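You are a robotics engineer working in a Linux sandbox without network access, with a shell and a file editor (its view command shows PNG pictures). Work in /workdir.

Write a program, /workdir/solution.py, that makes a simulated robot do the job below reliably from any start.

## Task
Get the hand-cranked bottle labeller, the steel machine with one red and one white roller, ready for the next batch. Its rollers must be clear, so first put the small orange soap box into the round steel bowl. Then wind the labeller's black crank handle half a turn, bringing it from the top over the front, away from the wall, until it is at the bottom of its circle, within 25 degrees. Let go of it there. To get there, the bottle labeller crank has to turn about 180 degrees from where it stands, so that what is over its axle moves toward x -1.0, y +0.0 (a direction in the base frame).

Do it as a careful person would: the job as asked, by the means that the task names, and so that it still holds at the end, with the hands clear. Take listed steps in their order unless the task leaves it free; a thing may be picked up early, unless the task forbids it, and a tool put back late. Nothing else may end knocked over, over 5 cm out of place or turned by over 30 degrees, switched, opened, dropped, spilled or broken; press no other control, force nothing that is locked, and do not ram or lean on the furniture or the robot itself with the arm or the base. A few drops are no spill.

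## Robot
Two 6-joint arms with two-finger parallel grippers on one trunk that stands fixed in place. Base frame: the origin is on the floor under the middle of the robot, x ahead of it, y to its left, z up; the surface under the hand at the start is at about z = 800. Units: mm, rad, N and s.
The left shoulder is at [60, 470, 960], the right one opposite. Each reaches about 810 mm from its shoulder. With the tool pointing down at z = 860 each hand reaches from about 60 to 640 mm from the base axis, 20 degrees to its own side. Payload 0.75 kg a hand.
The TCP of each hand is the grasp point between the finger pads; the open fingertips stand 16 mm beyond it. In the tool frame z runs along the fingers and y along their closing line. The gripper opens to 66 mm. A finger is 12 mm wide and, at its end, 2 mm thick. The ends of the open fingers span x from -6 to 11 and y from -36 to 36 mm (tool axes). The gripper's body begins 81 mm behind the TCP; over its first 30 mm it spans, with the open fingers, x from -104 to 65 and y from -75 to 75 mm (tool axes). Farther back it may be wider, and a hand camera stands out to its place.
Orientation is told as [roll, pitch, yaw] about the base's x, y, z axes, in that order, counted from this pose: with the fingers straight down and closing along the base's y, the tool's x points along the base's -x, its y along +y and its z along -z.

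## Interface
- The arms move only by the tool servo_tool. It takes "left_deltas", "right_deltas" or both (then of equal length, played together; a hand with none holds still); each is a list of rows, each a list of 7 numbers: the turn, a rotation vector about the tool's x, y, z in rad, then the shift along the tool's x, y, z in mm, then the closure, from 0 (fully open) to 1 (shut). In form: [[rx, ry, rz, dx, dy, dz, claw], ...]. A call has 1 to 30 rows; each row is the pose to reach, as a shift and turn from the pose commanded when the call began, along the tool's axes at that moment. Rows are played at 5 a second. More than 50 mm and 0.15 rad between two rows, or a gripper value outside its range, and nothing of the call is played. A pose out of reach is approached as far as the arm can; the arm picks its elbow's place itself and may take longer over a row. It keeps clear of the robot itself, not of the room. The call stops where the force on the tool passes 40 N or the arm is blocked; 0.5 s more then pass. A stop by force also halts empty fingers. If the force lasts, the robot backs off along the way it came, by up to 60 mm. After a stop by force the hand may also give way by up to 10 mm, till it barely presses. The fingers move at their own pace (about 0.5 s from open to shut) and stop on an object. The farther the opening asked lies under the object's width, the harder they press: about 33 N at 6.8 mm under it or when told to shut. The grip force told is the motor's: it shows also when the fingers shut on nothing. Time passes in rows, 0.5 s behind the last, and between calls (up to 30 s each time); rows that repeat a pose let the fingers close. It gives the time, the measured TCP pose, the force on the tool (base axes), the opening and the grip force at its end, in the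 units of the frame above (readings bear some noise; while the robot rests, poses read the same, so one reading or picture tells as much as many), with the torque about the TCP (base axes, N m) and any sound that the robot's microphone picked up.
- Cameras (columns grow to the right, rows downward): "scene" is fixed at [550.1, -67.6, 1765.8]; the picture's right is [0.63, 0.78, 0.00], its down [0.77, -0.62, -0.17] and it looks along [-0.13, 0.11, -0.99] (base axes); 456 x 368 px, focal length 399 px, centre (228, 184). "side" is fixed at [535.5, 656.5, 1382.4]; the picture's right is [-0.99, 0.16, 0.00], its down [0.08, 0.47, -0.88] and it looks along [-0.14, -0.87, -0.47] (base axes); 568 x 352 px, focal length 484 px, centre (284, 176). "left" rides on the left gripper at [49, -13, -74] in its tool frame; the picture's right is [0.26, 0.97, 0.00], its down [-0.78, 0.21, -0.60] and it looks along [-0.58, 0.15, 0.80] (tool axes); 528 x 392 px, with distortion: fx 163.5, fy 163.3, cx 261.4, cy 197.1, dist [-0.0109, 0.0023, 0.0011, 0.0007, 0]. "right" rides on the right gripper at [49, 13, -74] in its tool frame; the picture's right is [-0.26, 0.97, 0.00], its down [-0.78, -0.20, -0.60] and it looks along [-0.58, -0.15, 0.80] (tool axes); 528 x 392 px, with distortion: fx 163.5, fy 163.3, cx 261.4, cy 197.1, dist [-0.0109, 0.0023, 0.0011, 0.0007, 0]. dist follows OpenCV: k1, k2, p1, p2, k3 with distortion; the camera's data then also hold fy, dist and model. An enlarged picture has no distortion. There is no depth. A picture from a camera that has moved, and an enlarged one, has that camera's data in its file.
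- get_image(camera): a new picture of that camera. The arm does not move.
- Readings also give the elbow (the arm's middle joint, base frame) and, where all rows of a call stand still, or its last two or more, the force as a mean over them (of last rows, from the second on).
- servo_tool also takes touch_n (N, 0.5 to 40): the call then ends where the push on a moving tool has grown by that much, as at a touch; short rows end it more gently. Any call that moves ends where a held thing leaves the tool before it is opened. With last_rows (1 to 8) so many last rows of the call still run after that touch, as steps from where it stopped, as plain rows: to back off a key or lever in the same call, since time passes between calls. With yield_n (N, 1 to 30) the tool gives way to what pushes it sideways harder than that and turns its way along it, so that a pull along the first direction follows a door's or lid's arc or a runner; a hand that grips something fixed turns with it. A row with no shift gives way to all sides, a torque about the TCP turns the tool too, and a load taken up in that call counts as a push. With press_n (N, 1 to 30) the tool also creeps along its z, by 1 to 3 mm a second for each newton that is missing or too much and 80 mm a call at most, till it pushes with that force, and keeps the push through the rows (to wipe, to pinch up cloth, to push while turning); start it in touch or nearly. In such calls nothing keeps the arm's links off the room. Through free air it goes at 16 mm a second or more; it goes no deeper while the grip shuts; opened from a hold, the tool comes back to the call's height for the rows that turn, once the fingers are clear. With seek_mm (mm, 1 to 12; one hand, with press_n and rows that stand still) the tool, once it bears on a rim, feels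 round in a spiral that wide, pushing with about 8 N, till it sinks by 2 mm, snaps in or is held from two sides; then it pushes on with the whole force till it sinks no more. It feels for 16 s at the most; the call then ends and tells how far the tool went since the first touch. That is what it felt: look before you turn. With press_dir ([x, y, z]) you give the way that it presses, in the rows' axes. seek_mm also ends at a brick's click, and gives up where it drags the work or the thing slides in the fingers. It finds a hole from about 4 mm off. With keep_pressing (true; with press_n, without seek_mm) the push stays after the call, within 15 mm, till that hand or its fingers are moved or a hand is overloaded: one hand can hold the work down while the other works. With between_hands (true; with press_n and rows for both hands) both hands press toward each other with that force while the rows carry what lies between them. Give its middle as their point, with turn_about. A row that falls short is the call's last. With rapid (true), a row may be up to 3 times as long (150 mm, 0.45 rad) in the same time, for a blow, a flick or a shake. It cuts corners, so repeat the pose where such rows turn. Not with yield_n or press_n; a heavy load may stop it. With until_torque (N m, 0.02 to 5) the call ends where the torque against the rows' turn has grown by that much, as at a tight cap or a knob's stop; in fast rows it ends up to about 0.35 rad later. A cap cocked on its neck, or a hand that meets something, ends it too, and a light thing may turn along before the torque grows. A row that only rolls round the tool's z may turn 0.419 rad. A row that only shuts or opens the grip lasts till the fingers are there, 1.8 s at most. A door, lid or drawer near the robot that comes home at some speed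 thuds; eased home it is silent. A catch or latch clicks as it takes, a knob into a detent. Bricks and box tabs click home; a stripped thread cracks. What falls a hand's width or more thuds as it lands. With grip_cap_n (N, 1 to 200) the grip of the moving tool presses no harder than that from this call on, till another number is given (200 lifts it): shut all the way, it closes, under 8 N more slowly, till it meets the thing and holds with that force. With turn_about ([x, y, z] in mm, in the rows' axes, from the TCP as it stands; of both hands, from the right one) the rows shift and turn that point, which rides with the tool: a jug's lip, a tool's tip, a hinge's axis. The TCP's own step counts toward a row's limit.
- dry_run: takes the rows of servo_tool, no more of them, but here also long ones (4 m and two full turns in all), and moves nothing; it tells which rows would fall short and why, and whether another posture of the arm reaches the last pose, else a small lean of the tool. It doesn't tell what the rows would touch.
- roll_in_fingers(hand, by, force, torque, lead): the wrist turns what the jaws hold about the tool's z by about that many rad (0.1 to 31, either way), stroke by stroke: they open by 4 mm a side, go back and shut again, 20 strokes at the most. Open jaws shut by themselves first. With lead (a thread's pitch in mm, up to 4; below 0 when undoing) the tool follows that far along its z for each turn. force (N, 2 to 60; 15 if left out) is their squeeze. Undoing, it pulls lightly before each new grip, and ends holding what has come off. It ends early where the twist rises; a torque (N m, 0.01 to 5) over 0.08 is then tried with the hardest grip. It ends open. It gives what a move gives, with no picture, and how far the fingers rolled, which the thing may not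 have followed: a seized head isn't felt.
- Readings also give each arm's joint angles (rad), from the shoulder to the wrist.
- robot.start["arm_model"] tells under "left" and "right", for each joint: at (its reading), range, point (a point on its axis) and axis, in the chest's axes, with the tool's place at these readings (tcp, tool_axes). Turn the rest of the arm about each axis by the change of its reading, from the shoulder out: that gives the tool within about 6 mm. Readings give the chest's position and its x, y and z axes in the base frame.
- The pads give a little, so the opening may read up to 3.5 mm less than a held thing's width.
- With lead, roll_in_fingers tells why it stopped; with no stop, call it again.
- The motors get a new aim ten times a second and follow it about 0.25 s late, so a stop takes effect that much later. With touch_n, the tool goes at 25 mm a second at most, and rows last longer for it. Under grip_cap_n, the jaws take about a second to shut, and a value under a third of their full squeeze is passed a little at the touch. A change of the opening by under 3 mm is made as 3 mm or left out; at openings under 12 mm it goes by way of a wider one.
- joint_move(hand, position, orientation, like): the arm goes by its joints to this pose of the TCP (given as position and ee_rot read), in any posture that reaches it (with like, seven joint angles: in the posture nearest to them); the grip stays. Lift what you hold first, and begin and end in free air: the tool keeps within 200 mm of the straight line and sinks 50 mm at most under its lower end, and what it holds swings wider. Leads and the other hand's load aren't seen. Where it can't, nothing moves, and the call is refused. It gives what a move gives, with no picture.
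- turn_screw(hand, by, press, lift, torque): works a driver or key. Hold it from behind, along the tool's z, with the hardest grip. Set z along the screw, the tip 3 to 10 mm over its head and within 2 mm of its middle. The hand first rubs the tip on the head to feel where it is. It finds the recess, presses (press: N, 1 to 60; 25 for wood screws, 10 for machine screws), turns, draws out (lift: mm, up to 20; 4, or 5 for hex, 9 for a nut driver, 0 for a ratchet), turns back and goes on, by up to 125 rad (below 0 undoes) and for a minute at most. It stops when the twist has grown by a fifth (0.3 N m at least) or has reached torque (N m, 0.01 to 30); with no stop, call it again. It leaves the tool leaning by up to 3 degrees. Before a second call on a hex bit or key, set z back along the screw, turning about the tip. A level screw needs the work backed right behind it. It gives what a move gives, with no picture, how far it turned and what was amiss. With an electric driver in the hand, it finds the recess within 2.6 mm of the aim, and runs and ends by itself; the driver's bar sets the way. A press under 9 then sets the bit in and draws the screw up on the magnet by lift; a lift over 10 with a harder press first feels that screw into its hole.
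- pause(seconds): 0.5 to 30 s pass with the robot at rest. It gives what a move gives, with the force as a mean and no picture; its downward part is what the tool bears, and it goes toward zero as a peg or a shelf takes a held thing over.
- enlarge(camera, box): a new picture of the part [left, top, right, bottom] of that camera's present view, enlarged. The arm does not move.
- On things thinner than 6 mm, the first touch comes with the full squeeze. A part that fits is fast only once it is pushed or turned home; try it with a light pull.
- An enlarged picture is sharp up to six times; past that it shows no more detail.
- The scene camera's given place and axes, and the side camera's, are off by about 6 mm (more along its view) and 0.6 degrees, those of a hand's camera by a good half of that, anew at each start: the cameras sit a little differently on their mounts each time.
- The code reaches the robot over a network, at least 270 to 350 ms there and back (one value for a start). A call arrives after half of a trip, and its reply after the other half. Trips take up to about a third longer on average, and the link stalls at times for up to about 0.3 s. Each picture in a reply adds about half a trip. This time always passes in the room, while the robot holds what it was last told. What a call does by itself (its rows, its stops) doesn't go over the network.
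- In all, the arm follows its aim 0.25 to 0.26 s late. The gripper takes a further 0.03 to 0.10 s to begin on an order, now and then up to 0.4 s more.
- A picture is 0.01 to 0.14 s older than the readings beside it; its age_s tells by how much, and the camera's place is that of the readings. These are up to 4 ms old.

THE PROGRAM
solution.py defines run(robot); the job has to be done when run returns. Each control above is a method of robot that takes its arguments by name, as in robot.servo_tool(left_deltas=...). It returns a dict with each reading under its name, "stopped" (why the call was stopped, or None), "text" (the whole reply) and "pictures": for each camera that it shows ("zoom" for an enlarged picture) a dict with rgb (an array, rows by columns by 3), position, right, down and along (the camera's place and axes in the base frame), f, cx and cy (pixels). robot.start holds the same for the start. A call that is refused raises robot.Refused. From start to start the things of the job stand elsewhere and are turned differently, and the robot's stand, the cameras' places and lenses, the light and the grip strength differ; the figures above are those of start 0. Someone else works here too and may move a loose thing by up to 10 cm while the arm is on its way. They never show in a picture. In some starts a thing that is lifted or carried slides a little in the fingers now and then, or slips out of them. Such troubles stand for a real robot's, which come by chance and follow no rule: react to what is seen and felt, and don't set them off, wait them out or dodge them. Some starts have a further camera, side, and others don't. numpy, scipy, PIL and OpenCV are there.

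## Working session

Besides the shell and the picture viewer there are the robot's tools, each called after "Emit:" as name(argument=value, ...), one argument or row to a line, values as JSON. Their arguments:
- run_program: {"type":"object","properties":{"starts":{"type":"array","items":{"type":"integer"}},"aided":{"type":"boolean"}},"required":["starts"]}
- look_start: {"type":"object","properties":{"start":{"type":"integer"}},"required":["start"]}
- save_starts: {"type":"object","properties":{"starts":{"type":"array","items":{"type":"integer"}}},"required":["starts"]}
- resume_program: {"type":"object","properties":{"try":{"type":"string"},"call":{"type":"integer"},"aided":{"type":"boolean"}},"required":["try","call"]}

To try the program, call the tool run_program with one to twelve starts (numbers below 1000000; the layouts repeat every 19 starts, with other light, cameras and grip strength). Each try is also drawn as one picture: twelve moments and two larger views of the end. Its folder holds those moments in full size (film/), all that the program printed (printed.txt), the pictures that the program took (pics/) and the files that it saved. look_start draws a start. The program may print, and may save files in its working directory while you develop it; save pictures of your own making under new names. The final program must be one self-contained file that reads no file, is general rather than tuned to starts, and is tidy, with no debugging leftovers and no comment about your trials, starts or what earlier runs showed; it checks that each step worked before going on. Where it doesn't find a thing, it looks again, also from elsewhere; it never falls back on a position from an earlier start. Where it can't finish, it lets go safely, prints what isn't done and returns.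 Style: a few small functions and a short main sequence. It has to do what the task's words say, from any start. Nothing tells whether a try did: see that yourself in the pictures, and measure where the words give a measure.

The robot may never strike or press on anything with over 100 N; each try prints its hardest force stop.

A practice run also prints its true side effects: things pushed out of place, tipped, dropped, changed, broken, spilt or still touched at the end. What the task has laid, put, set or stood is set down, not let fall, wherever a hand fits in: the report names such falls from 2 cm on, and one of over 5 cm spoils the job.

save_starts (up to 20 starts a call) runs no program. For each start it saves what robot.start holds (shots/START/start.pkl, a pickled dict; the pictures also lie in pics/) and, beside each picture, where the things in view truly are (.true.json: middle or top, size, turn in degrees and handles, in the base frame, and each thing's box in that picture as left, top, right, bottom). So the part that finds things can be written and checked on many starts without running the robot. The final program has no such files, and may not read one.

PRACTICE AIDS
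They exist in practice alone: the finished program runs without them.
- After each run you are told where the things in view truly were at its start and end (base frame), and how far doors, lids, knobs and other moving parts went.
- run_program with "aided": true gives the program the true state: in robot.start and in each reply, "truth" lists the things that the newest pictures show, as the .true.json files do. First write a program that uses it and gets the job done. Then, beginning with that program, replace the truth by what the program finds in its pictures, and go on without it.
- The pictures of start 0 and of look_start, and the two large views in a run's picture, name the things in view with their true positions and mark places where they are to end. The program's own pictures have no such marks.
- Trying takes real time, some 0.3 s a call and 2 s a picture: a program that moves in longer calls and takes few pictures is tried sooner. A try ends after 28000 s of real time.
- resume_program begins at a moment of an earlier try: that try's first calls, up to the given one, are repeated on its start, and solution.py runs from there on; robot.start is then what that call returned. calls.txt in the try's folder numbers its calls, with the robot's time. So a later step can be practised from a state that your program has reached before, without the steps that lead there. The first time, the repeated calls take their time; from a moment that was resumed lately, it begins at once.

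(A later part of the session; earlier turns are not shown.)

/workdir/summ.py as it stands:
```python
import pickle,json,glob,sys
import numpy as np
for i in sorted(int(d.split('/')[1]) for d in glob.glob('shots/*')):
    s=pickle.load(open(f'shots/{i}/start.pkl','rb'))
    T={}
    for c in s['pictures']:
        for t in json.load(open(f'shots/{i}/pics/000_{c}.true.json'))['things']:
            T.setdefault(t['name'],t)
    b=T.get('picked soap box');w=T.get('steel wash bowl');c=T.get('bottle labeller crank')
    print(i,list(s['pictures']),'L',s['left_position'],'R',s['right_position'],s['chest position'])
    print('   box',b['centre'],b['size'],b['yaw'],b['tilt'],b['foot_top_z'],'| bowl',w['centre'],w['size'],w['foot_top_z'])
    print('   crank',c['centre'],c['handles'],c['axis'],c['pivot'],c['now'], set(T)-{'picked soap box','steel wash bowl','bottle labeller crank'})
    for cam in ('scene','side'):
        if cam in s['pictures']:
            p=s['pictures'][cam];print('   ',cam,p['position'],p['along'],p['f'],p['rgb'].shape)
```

View /workdir/v/scene_a.png

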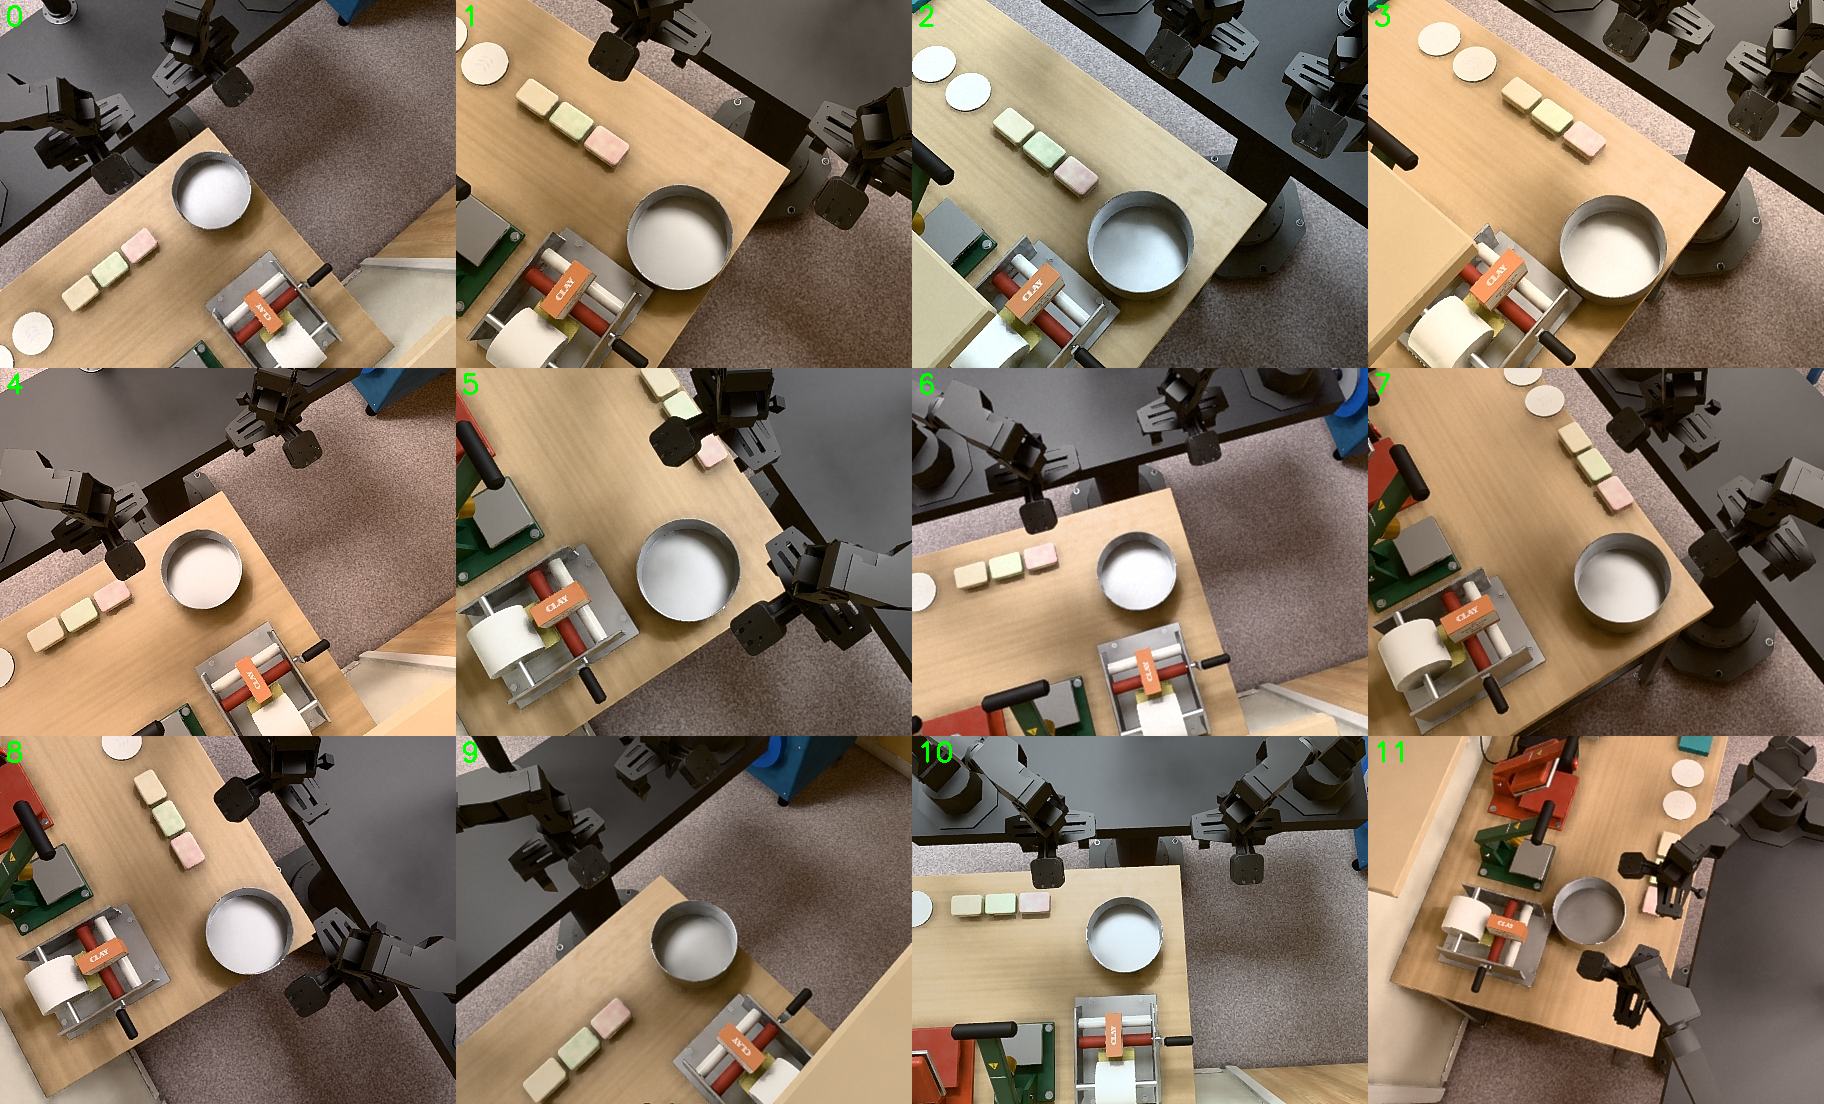

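View /workdir/v/scene_b.png

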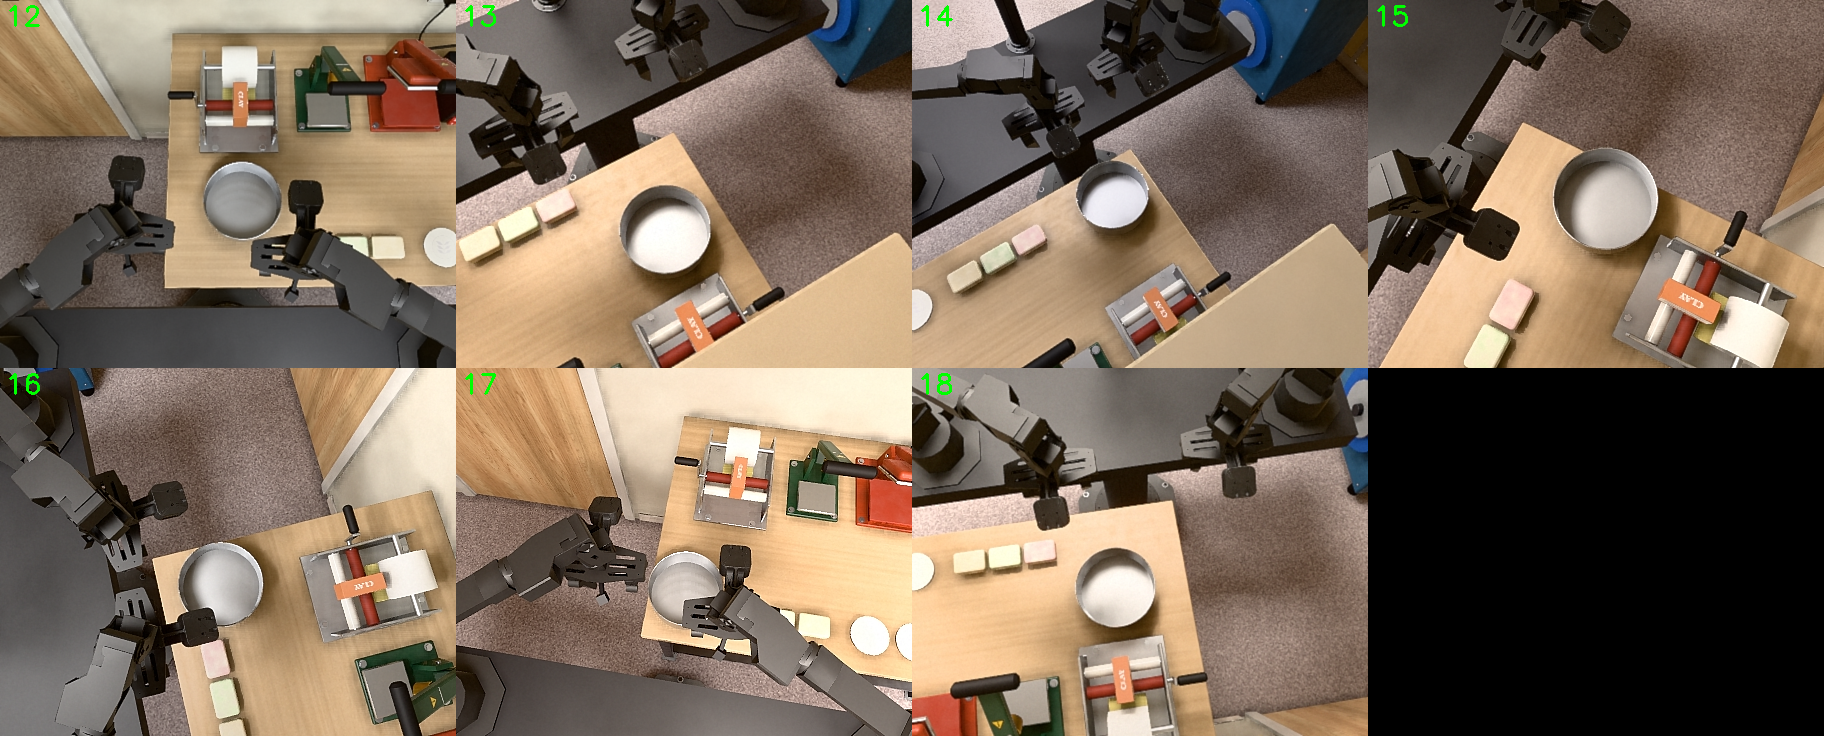

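View /workdir/v/side_a.png

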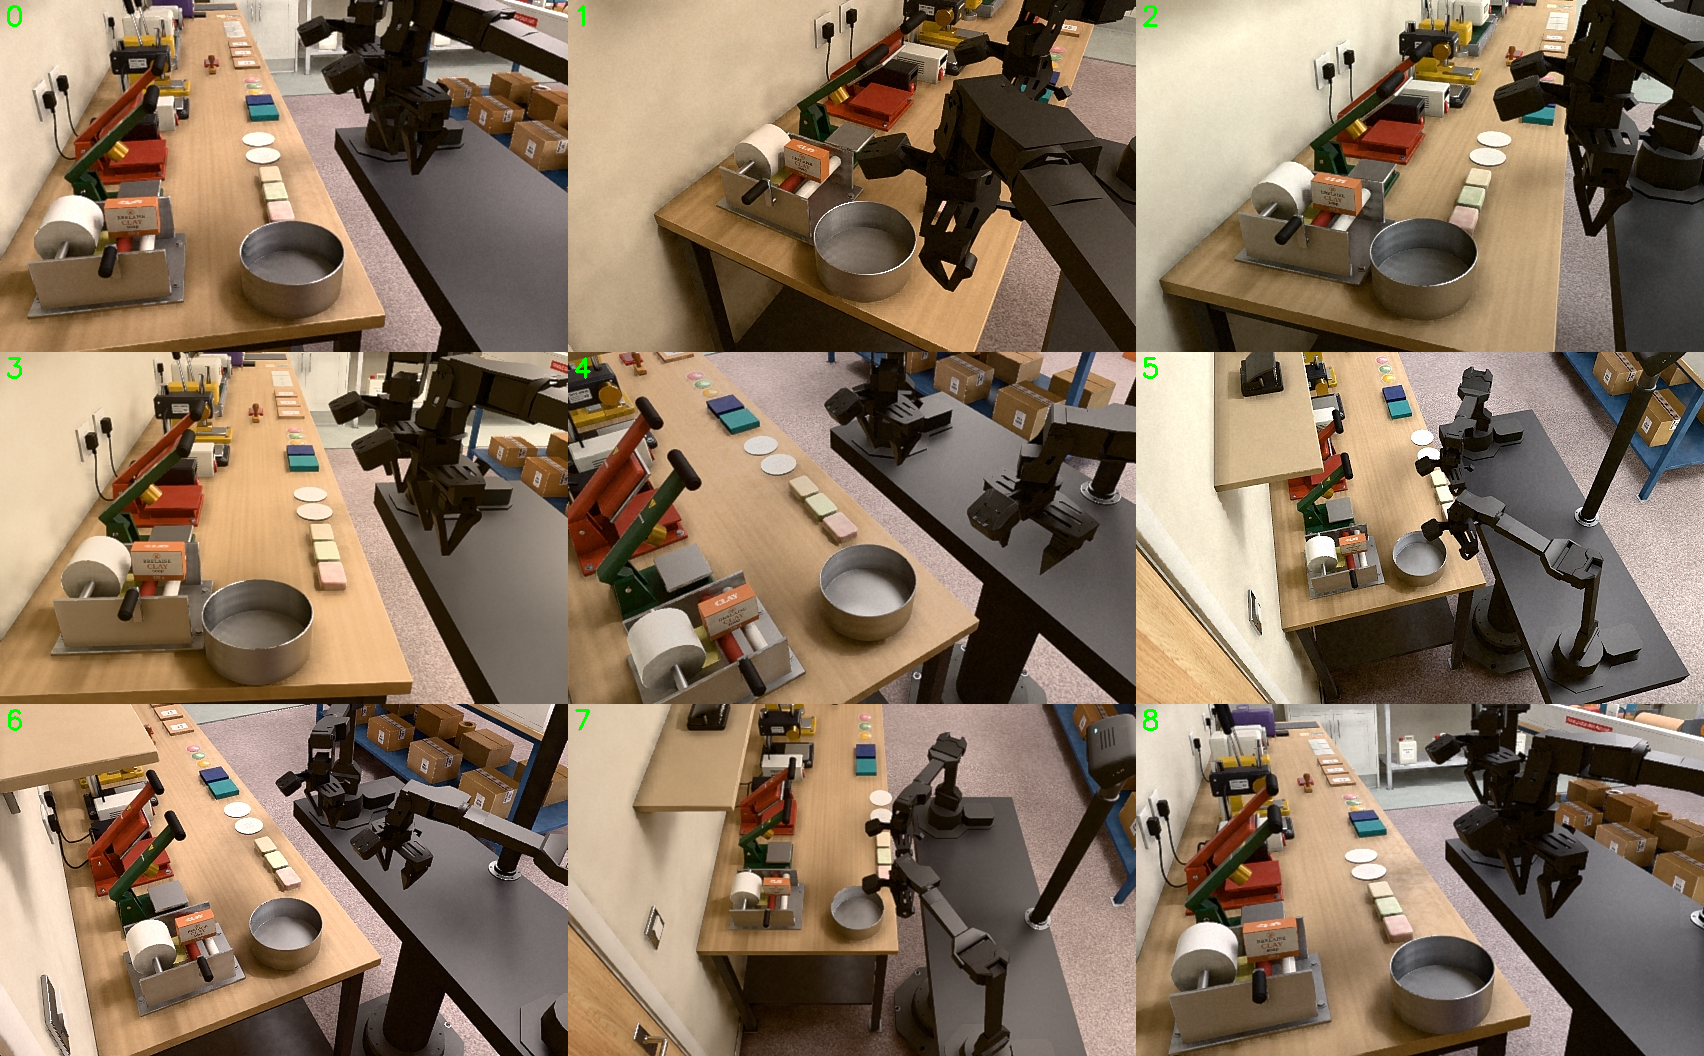

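Emit:
save_starts(
  starts=[19,20,21,22,23,24,25,26,27,28,29,30,31,32,33,34,35,36,37,38],
)

```text
shots/19: start.pkl, pics/000_scene.true.json, pics/000_right.true.json, pics/000_left.true.json, pics/000_side.true.json
shots/20: start.pkl, pics/000_scene.true.json, pics/000_right.true.json, pics/000_left.true.json, pics/000_side.true.json
shots/21: start.pkl, pics/000_scene.true.json, pics/000_right.true.json, pics/000_left.true.json, pics/000_side.true.json
shots/22: start.pkl, pics/000_scene.true.json, pics/000_right.true.json, pics/000_left.true.json, pics/000_side.true.json
shots/23: start.pkl, pics/000_scene.true.json, pics/000_right.true.json, pics/000_left.true.json, pics/000_side.true.json
shots/24: start.pkl, pics/000_scene.true.json, pics/000_right.true.json, pics/000_left.true.json, pics/000_side.true.json
shots/25: start.pkl, pics/000_scene.true.json, pics/000_right.true.json, pics/000_left.true.json, pics/000_side.true.json
shots/26: start.pkl, pics/000_scene.true.json, pics/000_right.true.json, pics/000_left.true.json, pics/000_side.true.json
shots/27: start.pkl, pics/000_scene.true.json, pics/000_right.true.json, pics/000_left.true.json, pics/000_side.true.json
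shots/28: start.pkl, pics/000_scene.true.json, pics/000_right.true.json, pics/000_left.true.json, pics/000_side.true.json
shots/29: start.pkl, pics/000_scene.true.json, pics/000_right.true.json, pics/000_left.true.json, pics/000_side.true.json
shots/30: start.pkl, pics/000_scene.true.json, pics/000_right.true.json, pics/000_left.true.json, pics/000_side.true.json
shots/31: start.pkl, pics/000_scene.true.json, pics/000_right.true.json, pics/000_left.true.json, pics/000_side.true.json
shots/32: start.pkl, pics/000_scene.true.json, pics/000_right.true.json, pics/000_left.true.json, pics/000_side.true.json
shots/33: start.pkl, pics/000_scene.true.json, pics/000_right.true.json, pics/000_left.true.json, pics/000_side.true.json
shots/34: start.pkl, pics/000_scene.true.json, pics/000_right.true.json, pics/000_left.true.json, pics/000_side.true.json
shots/35: start.pkl, pics/000_scene.true.json, pics/000_right.true.json, pics/000_left.true.json, pics/000_side.true.json
shots/36: start.pkl, pics/000_scene.true.json, pics/000_right.true.json, pics/000_left.true.json, pics/000_side.true.json
shots/37: start.pkl, pics/000_scene.true.json, pics/000_right.true.json, pics/000_left.true.json, pics/000_side.true.json
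shots/38: start.pkl, pics/000_scene.true.json, pics/000_right.true.json, pics/000_left.true.json, pics/000_side.true.json
```

```bash
cd /workdir; python3 summ.py | tail -100 | grep -v -e side -e scene
```

```text
   box [678.0, -80.0, 917.0] [85.0, 32.0, 60.0] 180.0 2 [886.0, 949.0] | bowl [411.0, 0.0, 838.0] [180.0, 176.0, 75.0] [800.0, 875.0]
   crank [698.0, -51.0, 886.0] [[698.0, 57.0, 928.0]] [0.0, -1.0, 0.0] [698.0, -80.0, 875.0] 0.0 {'unstamped soap bar', 'soap stamping press handle', 'bottle labeller idle roller'}
   box [678.0, -80.0, 917.0] [85.0, 32.0, 60.0] -180.0 2 [886.0, 949.0] | bowl [503.0, 7.0, 838.0] [180.0, 176.0, 75.0] [800.0, 875.0]
   crank [698.0, -51.0, 886.0] [[698.0, 57.0, 928.0]] [0.0, -1.0, 0.0] [698.0, -80.0, 875.0] 0.0 {'unstamped soap bar', 'bottle labeller idle roller'}
   box [678.0, -80.0, 917.0] [85.0, 32.0, 60.0] 180.0 2 [886.0, 949.0] | bowl [498.0, -24.0, 838.0] [180.0, 176.0, 75.0] [800.0, 875.0]
   crank [698.0, -51.0, 886.0] [[698.0, 57.0, 928.0]] [0.0, -1.0, 0.0] [698.0, -80.0, 875.0] 0.0 {'unstamped soap bar', 'soap stamping press handle', 'bottle labeller idle roller'}
   box [678.0, -80.0, 917.0] [85.0, 32.0, 60.0] 180.0 2 [886.0, 949.0] | bowl [510.0, 10.0, 838.0] [180.0, 176.0, 75.0] [800.0, 875.0]
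   crank [698.0, -51.0, 886.0] [[698.0, 57.0, 928.0]] [0.0, -1.0, 0.0] [698.0, -80.0, 875.0] 0.0 {'coaster blank', 'unstamped soap bar', 'soap stamping press handle', 'bottle labeller idle roller'}
   box [678.0, -80.0, 917.0] [85.0, 32.0, 60.0] 180.0 2 [886.0, 949.0] | bowl [426.0, -50.0, 838.0] [180.0, 176.0, 75.0] [800.0, 875.0]
   crank [698.0, -51.0, 886.0] [[698.0, 57.0, 928.0]] [0.0, -1.0, 0.0] [698.0, -80.0, 875.0] 0.0 {'unstamped soap bar', 'bottle labeller idle roller'}
   box [628.0, -30.0, 917.0] [85.0, 32.0, 60.0] 180.0 2 [886.0, 949.0] | bowl [419.0, 26.0, 838.0] [180.0, 176.0, 75.0] [800.0, 875.0]
   crank [648.0, -1.0, 886.0] [[648.0, 107.0, 928.0]] [0.0, -1.0, 0.0] [648.0, -30.0, 875.0] 0.0 {'coaster blank', 'unstamped soap bar', 'soap stamping press handle', 'bottle labeller idle roller'}
   box [678.0, -80.0, 917.0] [85.0, 32.0, 60.0] 180.0 2 [886.0, 949.0] | bowl [466.0, -44.0, 838.0] [180.0, 176.0, 75.0] [800.0, 875.0]
   crank [698.0, -51.0, 886.0] [[698.0, 57.0, 928.0]] [0.0, -1.0, 0.0] [698.0, -80.0, 875.0] 0.0 {'unstamped soap bar'}
   box [678.0, -80.0, 917.0] [85.0, 32.0, 60.0] 180.0 2 [886.0, 949.0] | bowl [406.0, -26.0, 838.0] [180.0, 176.0, 75.0] [800.0, 875.0]
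   crank [698.0, -51.0, 886.0] [[698.0, 57.0, 928.0]] [0.0, -1.0, 0.0] [698.0, -80.0, 875.0] 0.0 {'unstamped soap bar', 'bottle labeller idle roller'}
   box [678.0, -80.0, 917.0] [85.0, 32.0, 60.0] 180.0 2 [886.0, 949.0] | bowl [405.0, 17.0, 838.0] [180.0, 176.0, 75.0] [800.0, 875.0]
   crank [698.0, -51.0, 886.0] [[698.0, 57.0, 928.0]] [0.0, -1.0, 0.0] [698.0, -80.0, 875.0] 0.0 {'unstamped soap bar', 'soap stamping press handle', 'bottle labeller idle roller'}
   box [678.0, -80.0, 917.0] [85.0, 32.0, 60.0] -180.0 2 [886.0, 949.0] | bowl [464.0, 19.0, 838.0] [180.0, 176.0, 75.0] [800.0, 875.0]
   crank [698.0, -51.0, 886.0] [[698.0, 57.0, 928.0]] [0.0, -1.0, 0.0] [698.0, -80.0, 875.0] 0.0 {'unstamped soap bar', 'bottle labeller idle roller'}
   box [678.0, -80.0, 917.0] [85.0, 32.0, 60.0] 180.0 2 [886.0, 949.0] | bowl [458.0, -51.0, 838.0] [180.0, 176.0, 75.0] [800.0, 875.0]
   crank [698.0, -51.0, 886.0] [[698.0, 57.0, 928.0]] [0.0, -1.0, 0.0] [698.0, -80.0, 875.0] 0.0 {'unstamped soap bar', 'bottle labeller idle roller'}
   box [628.0, 70.0, 917.0] [85.0, 32.0, 60.0] -180.0 2 [886.0, 949.0] | bowl [460.0, -43.0, 838.0] [180.0, 176.0, 75.0] [800.0, 875.0]
   crank [648.0, 99.0, 886.0] [[648.0, 207.0, 928.0]] [0.0, -1.0, 0.0] [648.0, 70.0, 875.0] 0.0 {'unstamped soap bar', 'soap stamping press handle', 'bottle labeller idle roller'}
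   box [628.0, -30.0, 917.0] [85.0, 32.0, 60.0] 180.0 2 [886.0, 949.0] | bowl [414.0, -34.0, 838.0] [180.0, 176.0, 75.0] [800.0, 875.0]
   crank [648.0, -1.0, 886.0] [[648.0, 107.0, 928.0]] [0.0, -1.0, 0.0] [648.0, -30.0, 875.0] 0.0 {'unstamped soap bar', 'soap stamping press handle', 'bottle labeller idle roller'}
   box [678.0, -80.0, 917.0] [85.0, 32.0, 60.0] 180.0 2 [886.0, 949.0] | bowl [483.0, -35.0, 838.0] [180.0, 176.0, 75.0] [800.0, 875.0]
   crank [698.0, -51.0, 886.0] [[698.0, 57.0, 928.0]] [0.0, -1.0, 0.0] [698.0, -80.0, 875.0] 0.0 {'unstamped soap bar', 'bottle labeller idle roller'}
   box [678.0, -80.0, 917.0] [85.0, 32.0, 60.0] -180.0 2 [886.0, 949.0] | bowl [385.0, -24.0, 838.0] [180.0, 176.0, 75.0] [800.0, 875.0]
   crank [698.0, -51.0, 886.0] [[698.0, 57.0, 928.0]] [0.0, -1.0, 0.0] [698.0, -80.0, 875.0] 0.0 {'unstamped soap bar', 'bottle labeller idle roller'}
   box [678.0, -80.0, 917.0] [85.0, 32.0, 60.0] -180.0 2 [886.0, 949.0] | bowl [487.0, 20.0, 838.0] [180.0, 176.0, 75.0] [800.0, 875.0]
   crank [698.0, -51.0, 886.0] [[698.0, 57.0, 928.0]] [0.0, -1.0, 0.0] [698.0, -80.0, 875.0] 0.0 {'unstamped soap bar', 'bottle labeller idle roller'}
   box [678.0, -80.0, 917.0] [85.0, 32.0, 60.0] -180.0 2 [886.0, 949.0] | bowl [410.0, -3.0, 838.0] [180.0, 176.0, 75.0] [800.0, 875.0]
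   crank [698.0, -51.0, 886.0] [[698.0, 57.0, 928.0]] [0.0, -1.0, 0.0] [698.0, -80.0, 875.0] 0.0 {'unstamped soap bar', 'bottle labeller idle roller'}
   box [678.0, -80.0, 917.0] [85.0, 32.0, 60.0] 180.0 2 [886.0, 949.0] | bowl [389.0, 7.0, 838.0] [180.0, 176.0, 75.0] [800.0, 875.0]
   crank [698.0, -51.0, 886.0] [[698.0, 57.0, 928.0]] [0.0, -1.0, 0.0] [698.0, -80.0, 875.0] 0.0 {'unstamped soap bar'}
   box [678.0, -80.0, 917.0] [85.0, 32.0, 60.0] -180.0 2 [886.0, 949.0] | bowl [482.0, -72.0, 838.0] [180.0, 176.0, 75.0] [800.0, 875.0]
   crank [698.0, -51.0, 886.0] [[698.0, 57.0, 928.0]] [0.0, -1.0, 0.0] [698.0, -80.0, 875.0] 0.0 {'unstamped soap bar', 'bottle labeller idle roller'}
   box [678.0, -80.0, 917.0] [85.0, 32.0, 60.0] -180.0 2 [886.0, 949.0] | bowl [411.0, 0.0, 838.0] [180.0, 176.0, 75.0] [800.0, 875.0]
   crank [698.0, -51.0, 886.0] [[698.0, 57.0, 928.0]] [0.0, -1.0, 0.0] [698.0, -80.0, 875.0] 0.0 {'unstamped soap bar', 'bottle labeller idle roller'}
```

```bash
cd /workdir; cat > solution.py <<'E'
import numpy as np, pickle, time
def proj(p,X):
    d=np.asarray(X,float)-p['position']; z=d@p['along']
    return np.array([p['cx']+p['f']*(d@p['right'])/z,p['cy']+p['f']*(d@p['down'])/z])
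def run(robot):
    s=robot.start
    print([m for m in dir(robot) if not m.startswith('_')])
    T={t['name']:t for t in s['truth']}
    print(s['truth'])
    out=[]
    for cam in ('scene','side'):
        p=s['pictures'][cam]
        for X,r in ((np.array(T['bottle labeller crank']['pivot'])+[20,20,0],170),(np.array(T['bottle labeller crank']['handles'][0])+[0,-15,-30],80)):
            u=proj(p,X); k=r*p['f']/np.linalg.norm(X-p['position'])
            h,w=p['rgb'].shape[:2]
            box=[int(max(0,u[0]-k)),int(max(0,u[1]-k)),int(min(w,u[0]+k)),int(min(h,u[1]+k))]
            r=robot.enlarge(camera=cam,box=box)
            print(box,r['text'],{k:(v if k!='rgb' else v.shape) for k,v in r['pictures']['zoom'].items()},list(r))
            out.append(r)
    r=robot.servo_tool(left_deltas=[[0,0,0,0,0,-10,0]])
    print(r['text'],list(r),list(r['pictures']))
    r=robot.dry_run(right_deltas=[[0,1.0,0,-400,30,150,0],[0,-1.0,0,-400,30,150,0]])
    print(r)
    r=robot.pause(seconds=0.5)
    print(r)
    pickle.dump(out,open('zooms.pkl','wb'))
E
```

```text
(no output)
```

Emit:
run_program(
  starts=[10],
  aided=true,
)

```text
start 10: the program ran to its end; ended at 5 s after 7 calls; force stops 0; side effects: none; picture: runs/003_start10/film.png
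truly, at the start (base frame, mm): picked soap box middle [678.0, -80.0, 917.0], turned 180.0 degrees; steel wash bowl middle [458.0, -51.0, 838.0], turned -100.0 degrees; bottle labeller crank middle [698.0, -51.0, 886.0], turned to 0.0 degrees (shut 0.0, open 360.0); unstamped soap bar middle [360.0, -276.0, 812.0], turned -90.0 degrees; unstamped soap bar middle [360.0, -361.0, 812.0], turned -90.0 degrees; unstamped soap bar middle [360.0, -446.0, 812.0], turned -90.0 degrees; bottle labeller idle roller middle [658.0, -80.0, 875.0], turned to 9.6 degrees (shut 0.0, open 360.0); soap stamping press handle middle [731.0, -300.0, 973.0], turned to -0.0 degrees (shut 0.0, open 40.0)
truly, at the end (base frame, mm): picked soap box middle [678.0, -80.0, 917.0], turned 180.0 degrees; steel wash bowl middle [458.0, -51.0, 838.0], turned -100.0 degrees; bottle labeller crank middle [698.0, -51.0, 886.0], turned to 0.0 degrees (shut 0.0, open 360.0); unstamped soap bar middle [360.0, -276.0, 812.0], turned -90.0 degrees; unstamped soap bar middle [360.0, -361.0, 812.0], turned -90.0 degrees; unstamped soap bar middle [360.0, -446.0, 812.0], turned -90.0 degrees; bottle labeller idle roller middle [658.0, -80.0, 875.0], turned to 9.6 degrees (shut 0.0, open 360.0); soap stamping press handle middle [731.0, -300.0, 973.0], turned to -0.0 degrees (shut 0.0, open 40.0)
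truly, parts that move: bottle labeller crank turns from 0 (shut) to 360 (open) degrees: 0 at the start, 0 to 0 on the way, 0 at the end; bottle labeller idle roller turns from 0 (shut) to 360 (open) degrees: 9.6 at the start, 9.6 to 9.6 on the way, 9.6 at the end; soap stamping press handle turns from 0 (shut) to 40 (open) degrees: -0 at the start, -0 to -0 on the way, -0 at the end
.11, 0.01, -0.01]\nright_width: 65.9\nright_finger_force: 0.1\nright_joint angles: [0.878, 0.141, 0.0, 1.389, 0.003, 1.623, 0.876]\nright_elbow: [124.9, -391.9, 1248.9]\nchest position: [-0.1, -0.2, 960.1]\nchest axes: [[1.0, 0.0, 0.0], [0.0, 1.0, 0.0], [0.0, 0.0, 1.0]]', 't': 4.6, 'left_position': [319.8, 152.4, 1068.4], 'left_ee_rot': [0.009, 0.005, -0.002], 'left_force': [-4.8, 6.3, -6.6], 'left_mean force': [-5.09, 6.63, -6.67], 'left_wrist_torque': [-0.31, -0.17, -0.06], 'left_width': 65.9, 'left_finger_force': 0.1, 'left_joint angles': [0.885, 0.183, 0.0, 1.307, 0.0, 1.662, 0.883], 'left_elbow': [131.9, 381.8, 1243.8], 'right_position': [314.1, -163.2, 1061.3], 'right_ee_rot': [-0.007, 0.009, 0.0], 'right_force': [0.1, -0.4, 0.9], 'right_mean force': [-0.54, -0.15, 0.07], 'right_wrist_torque': [-0.11, 0.01, -0.01], 'right_width': 65.9, 'right_finger_force': 0.1, 'right_joint angles': [0.878, 0.141, 0.0, 1.389, 0.003, 1.623, 0.876], 'right_elbow': [124.9, -391.9, 1248.9], 'chest position': [-0.1, -0.2, 960.1], 'chest axes': [[1.0, 0.0, 0.0], [0.0, 1.0, 0.0], [0.0, 0.0, 1.0]], 'truth': [{'name': 'picked soap box', 'centre': [678.0, -80.0, 917.0], 'size': [85.0, 32.0, 60.0], 'yaw': 180.0, 'tilt': 2, 'foot_top_z': [886.0, 949.0]}, {'name': 'steel wash bowl', 'centre': [458.0, -51.0, 838.0], 'size': [180.0, 176.0, 75.0], 'yaw': -100.0, 'tilt': 0, 'foot_top_z': [800.0, 875.0]}, {'name': 'bottle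 labeller crank', 'centre': [698.0, -51.0, 886.0], 'handles': [[698.0, 57.0, 928.0]], 'moves': 'turns', 'axis': [0.0, -1.0, 0.0], 'pivot': [698.0, -80.0, 875.0], 'now': 0.0, 'shut_open': [0.0, 360.0]}, {'name': 'unstamped soap bar', 'centre': [360.0, -276.0, 812.0], 'size': [76.0, 52.0, 24.0], 'yaw': -90.0, 'tilt': 0, 'foot_top_z': [800.0, 824.0]}, {'name': 'unstamped soap bar', 'centre': [360.0, -361.0, 812.0], 'size': [76.0, 52.0, 24.0], 'yaw': -90.0, 'tilt': 0, 'foot_top_z': [800.0, 824.0]}, {'name': 'unstamped soap bar', 'centre': [360.0, -446.0, 812.0], 'size': [76.0, 52.0, 24.0], 'yaw': -90.0, 'tilt': 0, 'foot_top_z': [800.0, 824.0]}, {'name': 'bottle labeller idle roller', 'centre': [658.0, -80.0, 875.0], 'moves': 'turns', 'axis': [0.0, -1.0, 0.0], 'pivot': [658.0, -80.0, 875.0], 'now': 9.6, 'shut_open': [0.0, 360.0]}, {'name': 'soap stamping press handle', 'centre': [731.0, -300.0, 973.0], 'handles': [[647.0, -300.0, 1055.0]], 'moves': 'turns', 'axis': [0.0, -1.0, 0.0], 'pivot': [805.0, -300.0, 870.0], 'now': -0.0, 'shut_open': [0.0, 40.0]}], 'pictures': {}}
```

```bash
cd /workdir; ls -R runs/003_start10; cut -c1-700 runs/003_start10/printed.txt | head -150; cat runs/003_start10/calls.txt
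```

```text
runs/003_start10:
calls.txt
film
film.png
pics
printed.txt
solution.py
zooms.pkl

runs/003_start10/film:
00_0s.png
01_0s.png
02_0s.png
03_0s.png
04_0s.png
05_0s.png
06_5s.png
07_5s.png
08_5s.png
09_5s.png
10_5s.png
11_5s.png

runs/003_start10/pics:
000_left.json
000_left.png
000_right.json
000_right.png
000_scene.json
000_scene.png
000_side.json
000_side.png
001_zoom.json
001_zoom.png
002_zoom.json
002_zoom.png
003_zoom.json
003_zoom.png
004_zoom.json
004_zoom.png
['Refused', 'start']
[{'name': 'picked soap box', 'centre': [678.0, -80.0, 917.0], 'size': [85.0, 32.0, 60.0], 'yaw': 180.0, 'tilt': 2, 'foot_top_z': [886.0, 949.0]}, {'name': 'steel wash bowl', 'centre': [458.0, -51.0, 838.0], 'size': [180.0, 176.0, 75.0], 'yaw': -100.0, 'tilt': 0, 'foot_top_z': [800.0, 875.0]}, {'name': 'bottle labeller crank', 'centre': [698.0, -51.0, 886.0], 'handles': [[698.0, 57.0, 928.0]], 'moves': 'turns', 'axis': [0.0, -1.0, 0.0], 'pivot': [698.0, -80.0, 875.0], 'now': 0.0, 'shut_open': [0.0, 360.0]}, {'name': 'unstamped soap bar', 'centre': [360.0, -276.0, 812.0], 'size': [76.0, 52.0, 24.0], 'yaw': -90.0, 'tilt': 0, 'foot_top_z': [800.0, 824.0]}, {'name': 'unstamped soap bar', 'centre'
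[147, 245, 291, 368] 2.99 times; it has an f, cx and cy of its own {'position': array([ 581. ,  -34.5, 1747.7]), 'right': array([0.0468, 0.9989, 0.    ]), 'down': array([ 0.9818, -0.046 , -0.184 ]), 'along': array([-0.1838,  0.0086, -0.9829]), 'f': 1124.5, 'cx': 254.9, 'cy': -182.5, 'age_s': 0.036, 'rgb': (368, 456, 3)} ['stopped', 'text', '2.99 times; it has an f, cx and cy of its own', 'truth', 'pictures']
[230, 272, 300, 342] 5.26 times; it has an f, cx and cy of its own {'position': array([ 581. ,  -34.5, 1747.7]), 'right': array([0.0468, 0.9989, 0.    ]), 'down': array([ 0.9818, -0.046 , -0.184 ]), 'along': array([-0.1838,  0.0086, -0.9829]), 'f': 1975.9, 'cx': 33.5, 'cy': -462.6, 'age_s': 0.039, 'rgb': (368, 456, 3)} ['stopped', 'text', '5.26 times; it has an f, cx and cy of its own', 'truth', 'pictures']
[31, 190, 237, 352] 2.17 times; it has an f, cx and cy of its own {'position': array([ 784.8,  555.2, 1376.2]), 'right': array([-0.8837,  0.468 ,  0.    ]), 'down': array([ 0.2156,  0.4071, -0.8876]), 'along': array([-0.4154, -0.7844, -0.4607]), 'f': 1050.7, 'cx': 609.9, 'cy': -30.4, 'age_s': 0.046, 'rgb': (352, 568, 3)} ['stopped', 'text', '2.17 times; it has an f, cx and cy of its own', 'truth', 'pictures']
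[109, 265, 218, 352] 4.05 times; it has an f, cx and cy of its own {'position': array([ 784.8,  555.2, 1376.2]), 'right': array([-0.8837,  0.468 ,  0.    ]), 'down': array([ 0.2156,  0.4071, -0.8876]), 'along': array([-0.4154, -0.7844, -0.4607]), 'f': 1956.5, 'cx': 771.5, 'cy': -360.1, 'age_s': 0.051, 'rgb': (352, 568, 3)} ['stopped', 'text', '4.05 times; it has an f, cx and cy of its own', 'truth', 'pictures']
t: 2.9
left_position: [319.6, 152.7, 1067.4]
left_ee_rot: [0.009, 0.007, -0.002]
left_force: [-6.8, 9.4, -9.1]
left_wrist_torque: [-0.4, -0.17, -0.02]
left_width: 65.9
left_finger_force: 0.1
left_joint angles: [0.885, 0.183, 0.0, 1.309, 0.0, 1.66, 0.883]
left_elbow: [131.9, 381.8, 1243.8]
right_position: [314.1, -163.2, 1061.3]
right_ee_rot: [-0.007, 0.009, 0.0]
right_force: [-1.1, -0.6, 0.1]
right_wrist_torque: [-0.09, -0.04, -0.03]
right_width: 65.9
right_finger_force: 0.0
right_joint angles: [0.878, 0.141, 0.0, 1.389, 0.003, 1.623, 0.876]
right_elbow: [124.9, -391.9, 1248.9]
left joints allow a turn about the tool's z of: [3.84, -2.094]
chest position: [-0.1, -0.2, 960.1]
chest axes: [[1.0, 0.0, 0.0], [0.0, 1.0, 0.0], [0.0, 0.0, 1.0]] ['stopped', 'text', 't', 'left_position', 'left_ee_rot', 'left_force', 'left_wrist_torque', 'left_width', 'left_finger_force', 'left_joint angles', 'left_elbow', 'right_position', 'right_ee_rot', 'right_force', 'right_wrist_torque', 'right_width', 'right_finger_force', 'right_joint angles', 'right_elbow', "left joints allow a turn about the tool's z of", 'chest position', 'chest axes', 'truth', 'pictures'] []
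{'stopped': None, 'text': 'right hand would fall short: row 1, 2 (row 1: joint 5 at its end (1 is at the shoulder); short by 285.0 mm and 0.663 rad; another posture of the arm reaches the last pose)', 'right hand would fall short': 'row 1, 2 (row 1: joint 5 at its end (1 is at the shoulder); short by 285.0 mm and 0.663 rad; another posture of the arm reaches the last pose)', 'truth': [{'name': 'picked soap box', 'centre': [678.0, -80.0, 917.0], 'size': [85.0, 32.0, 60.0], 'yaw': 180.0, 'tilt': 2, 'foot_top_z': [886.0, 949.0]}, {'name': 'steel wash bowl', 'centre': [458.0, -51.0, 838.0], 'size': [180.0, 176.0, 75.0], 'yaw': -100.0, 'tilt': 0, 'foot_top_z': [800.0, 875.0]}, {'name': 'bottle la
{'stopped': None, 'text': 't: 4.6\nleft_position: [319.8, 152.4, 1068.4]\nleft_ee_rot: [0.009, 0.005, -0.002]\nleft_force: [-4.8, 6.3, -6.6]\nleft_mean force: [-5.09, 6.63, -6.67]\nleft_wrist_torque: [-0.31, -0.17, -0.06]\nleft_width: 65.9\nleft_finger_force: 0.1\nleft_joint angles: [0.885, 0.183, 0.0, 1.307, 0.0, 1.662, 0.883]\nleft_elbow: [131.9, 381.8, 1243.8]\nright_position: [314.1, -163.2, 1061.3]\nright_ee_rot: [-0.007, 0.009, 0.0]\nright_force: [0.1, -0.4, 0.9]\nright_mean force: [-0.54, -0.15, 0.07]\nright_wrist_torque: [-0.11, 0.01, -0.01]\nright_width: 65.9\nright_finger_force: 0.1\nright_joint angles: [0.878, 0.141, 0.0, 1.389, 0.003, 1.623, 0.876]\nright_elbow: [124.9, -391.9, 1
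1 0.2 s enlarge
2 0.7 s enlarge
3 1.2 s enlarge
4 1.6 s enlarge
5 2.9 s servo_tool
6 3.3 s dry_run
7 4.6 s pause
```

```bash
cd /workdir; cat > m.py <<'E'
import sys,cv2,numpy as np
# m.py out ncols scale files...
out,n,sc=sys.argv[1],int(sys.argv[2]),float(sys.argv[3])
ims=[]
for f in sys.argv[4:]:
    im=cv2.imread(f); im=cv2.resize(im,None,fx=sc,fy=sc,interpolation=cv2.INTER_CUBIC if sc>1 else cv2.INTER_AREA)
    cv2.putText(im,'/'.join(f.split('/')[-3::2])[-34:],(4,14),0,0.45,(0,255,0),1); ims.append(im)
H=max(i.shape[0] for i in ims);W=max(i.shape[1] for i in ims)
ims=[np.pad(i,((0,H-i.shape[0]),(0,W-i.shape[1]),(0,0))) for i in ims]
while len(ims)%n: ims.append(ims[0]*0)
cv2.imwrite(out,np.vstack([np.hstack(ims[r:r+n]) for r in range(0,len(ims),n)]))
E
python3 m.py v/a.png 2 1.5 runs/003_start10/pics/00[1-4]_zoom.png
```

```text
(no output)
```

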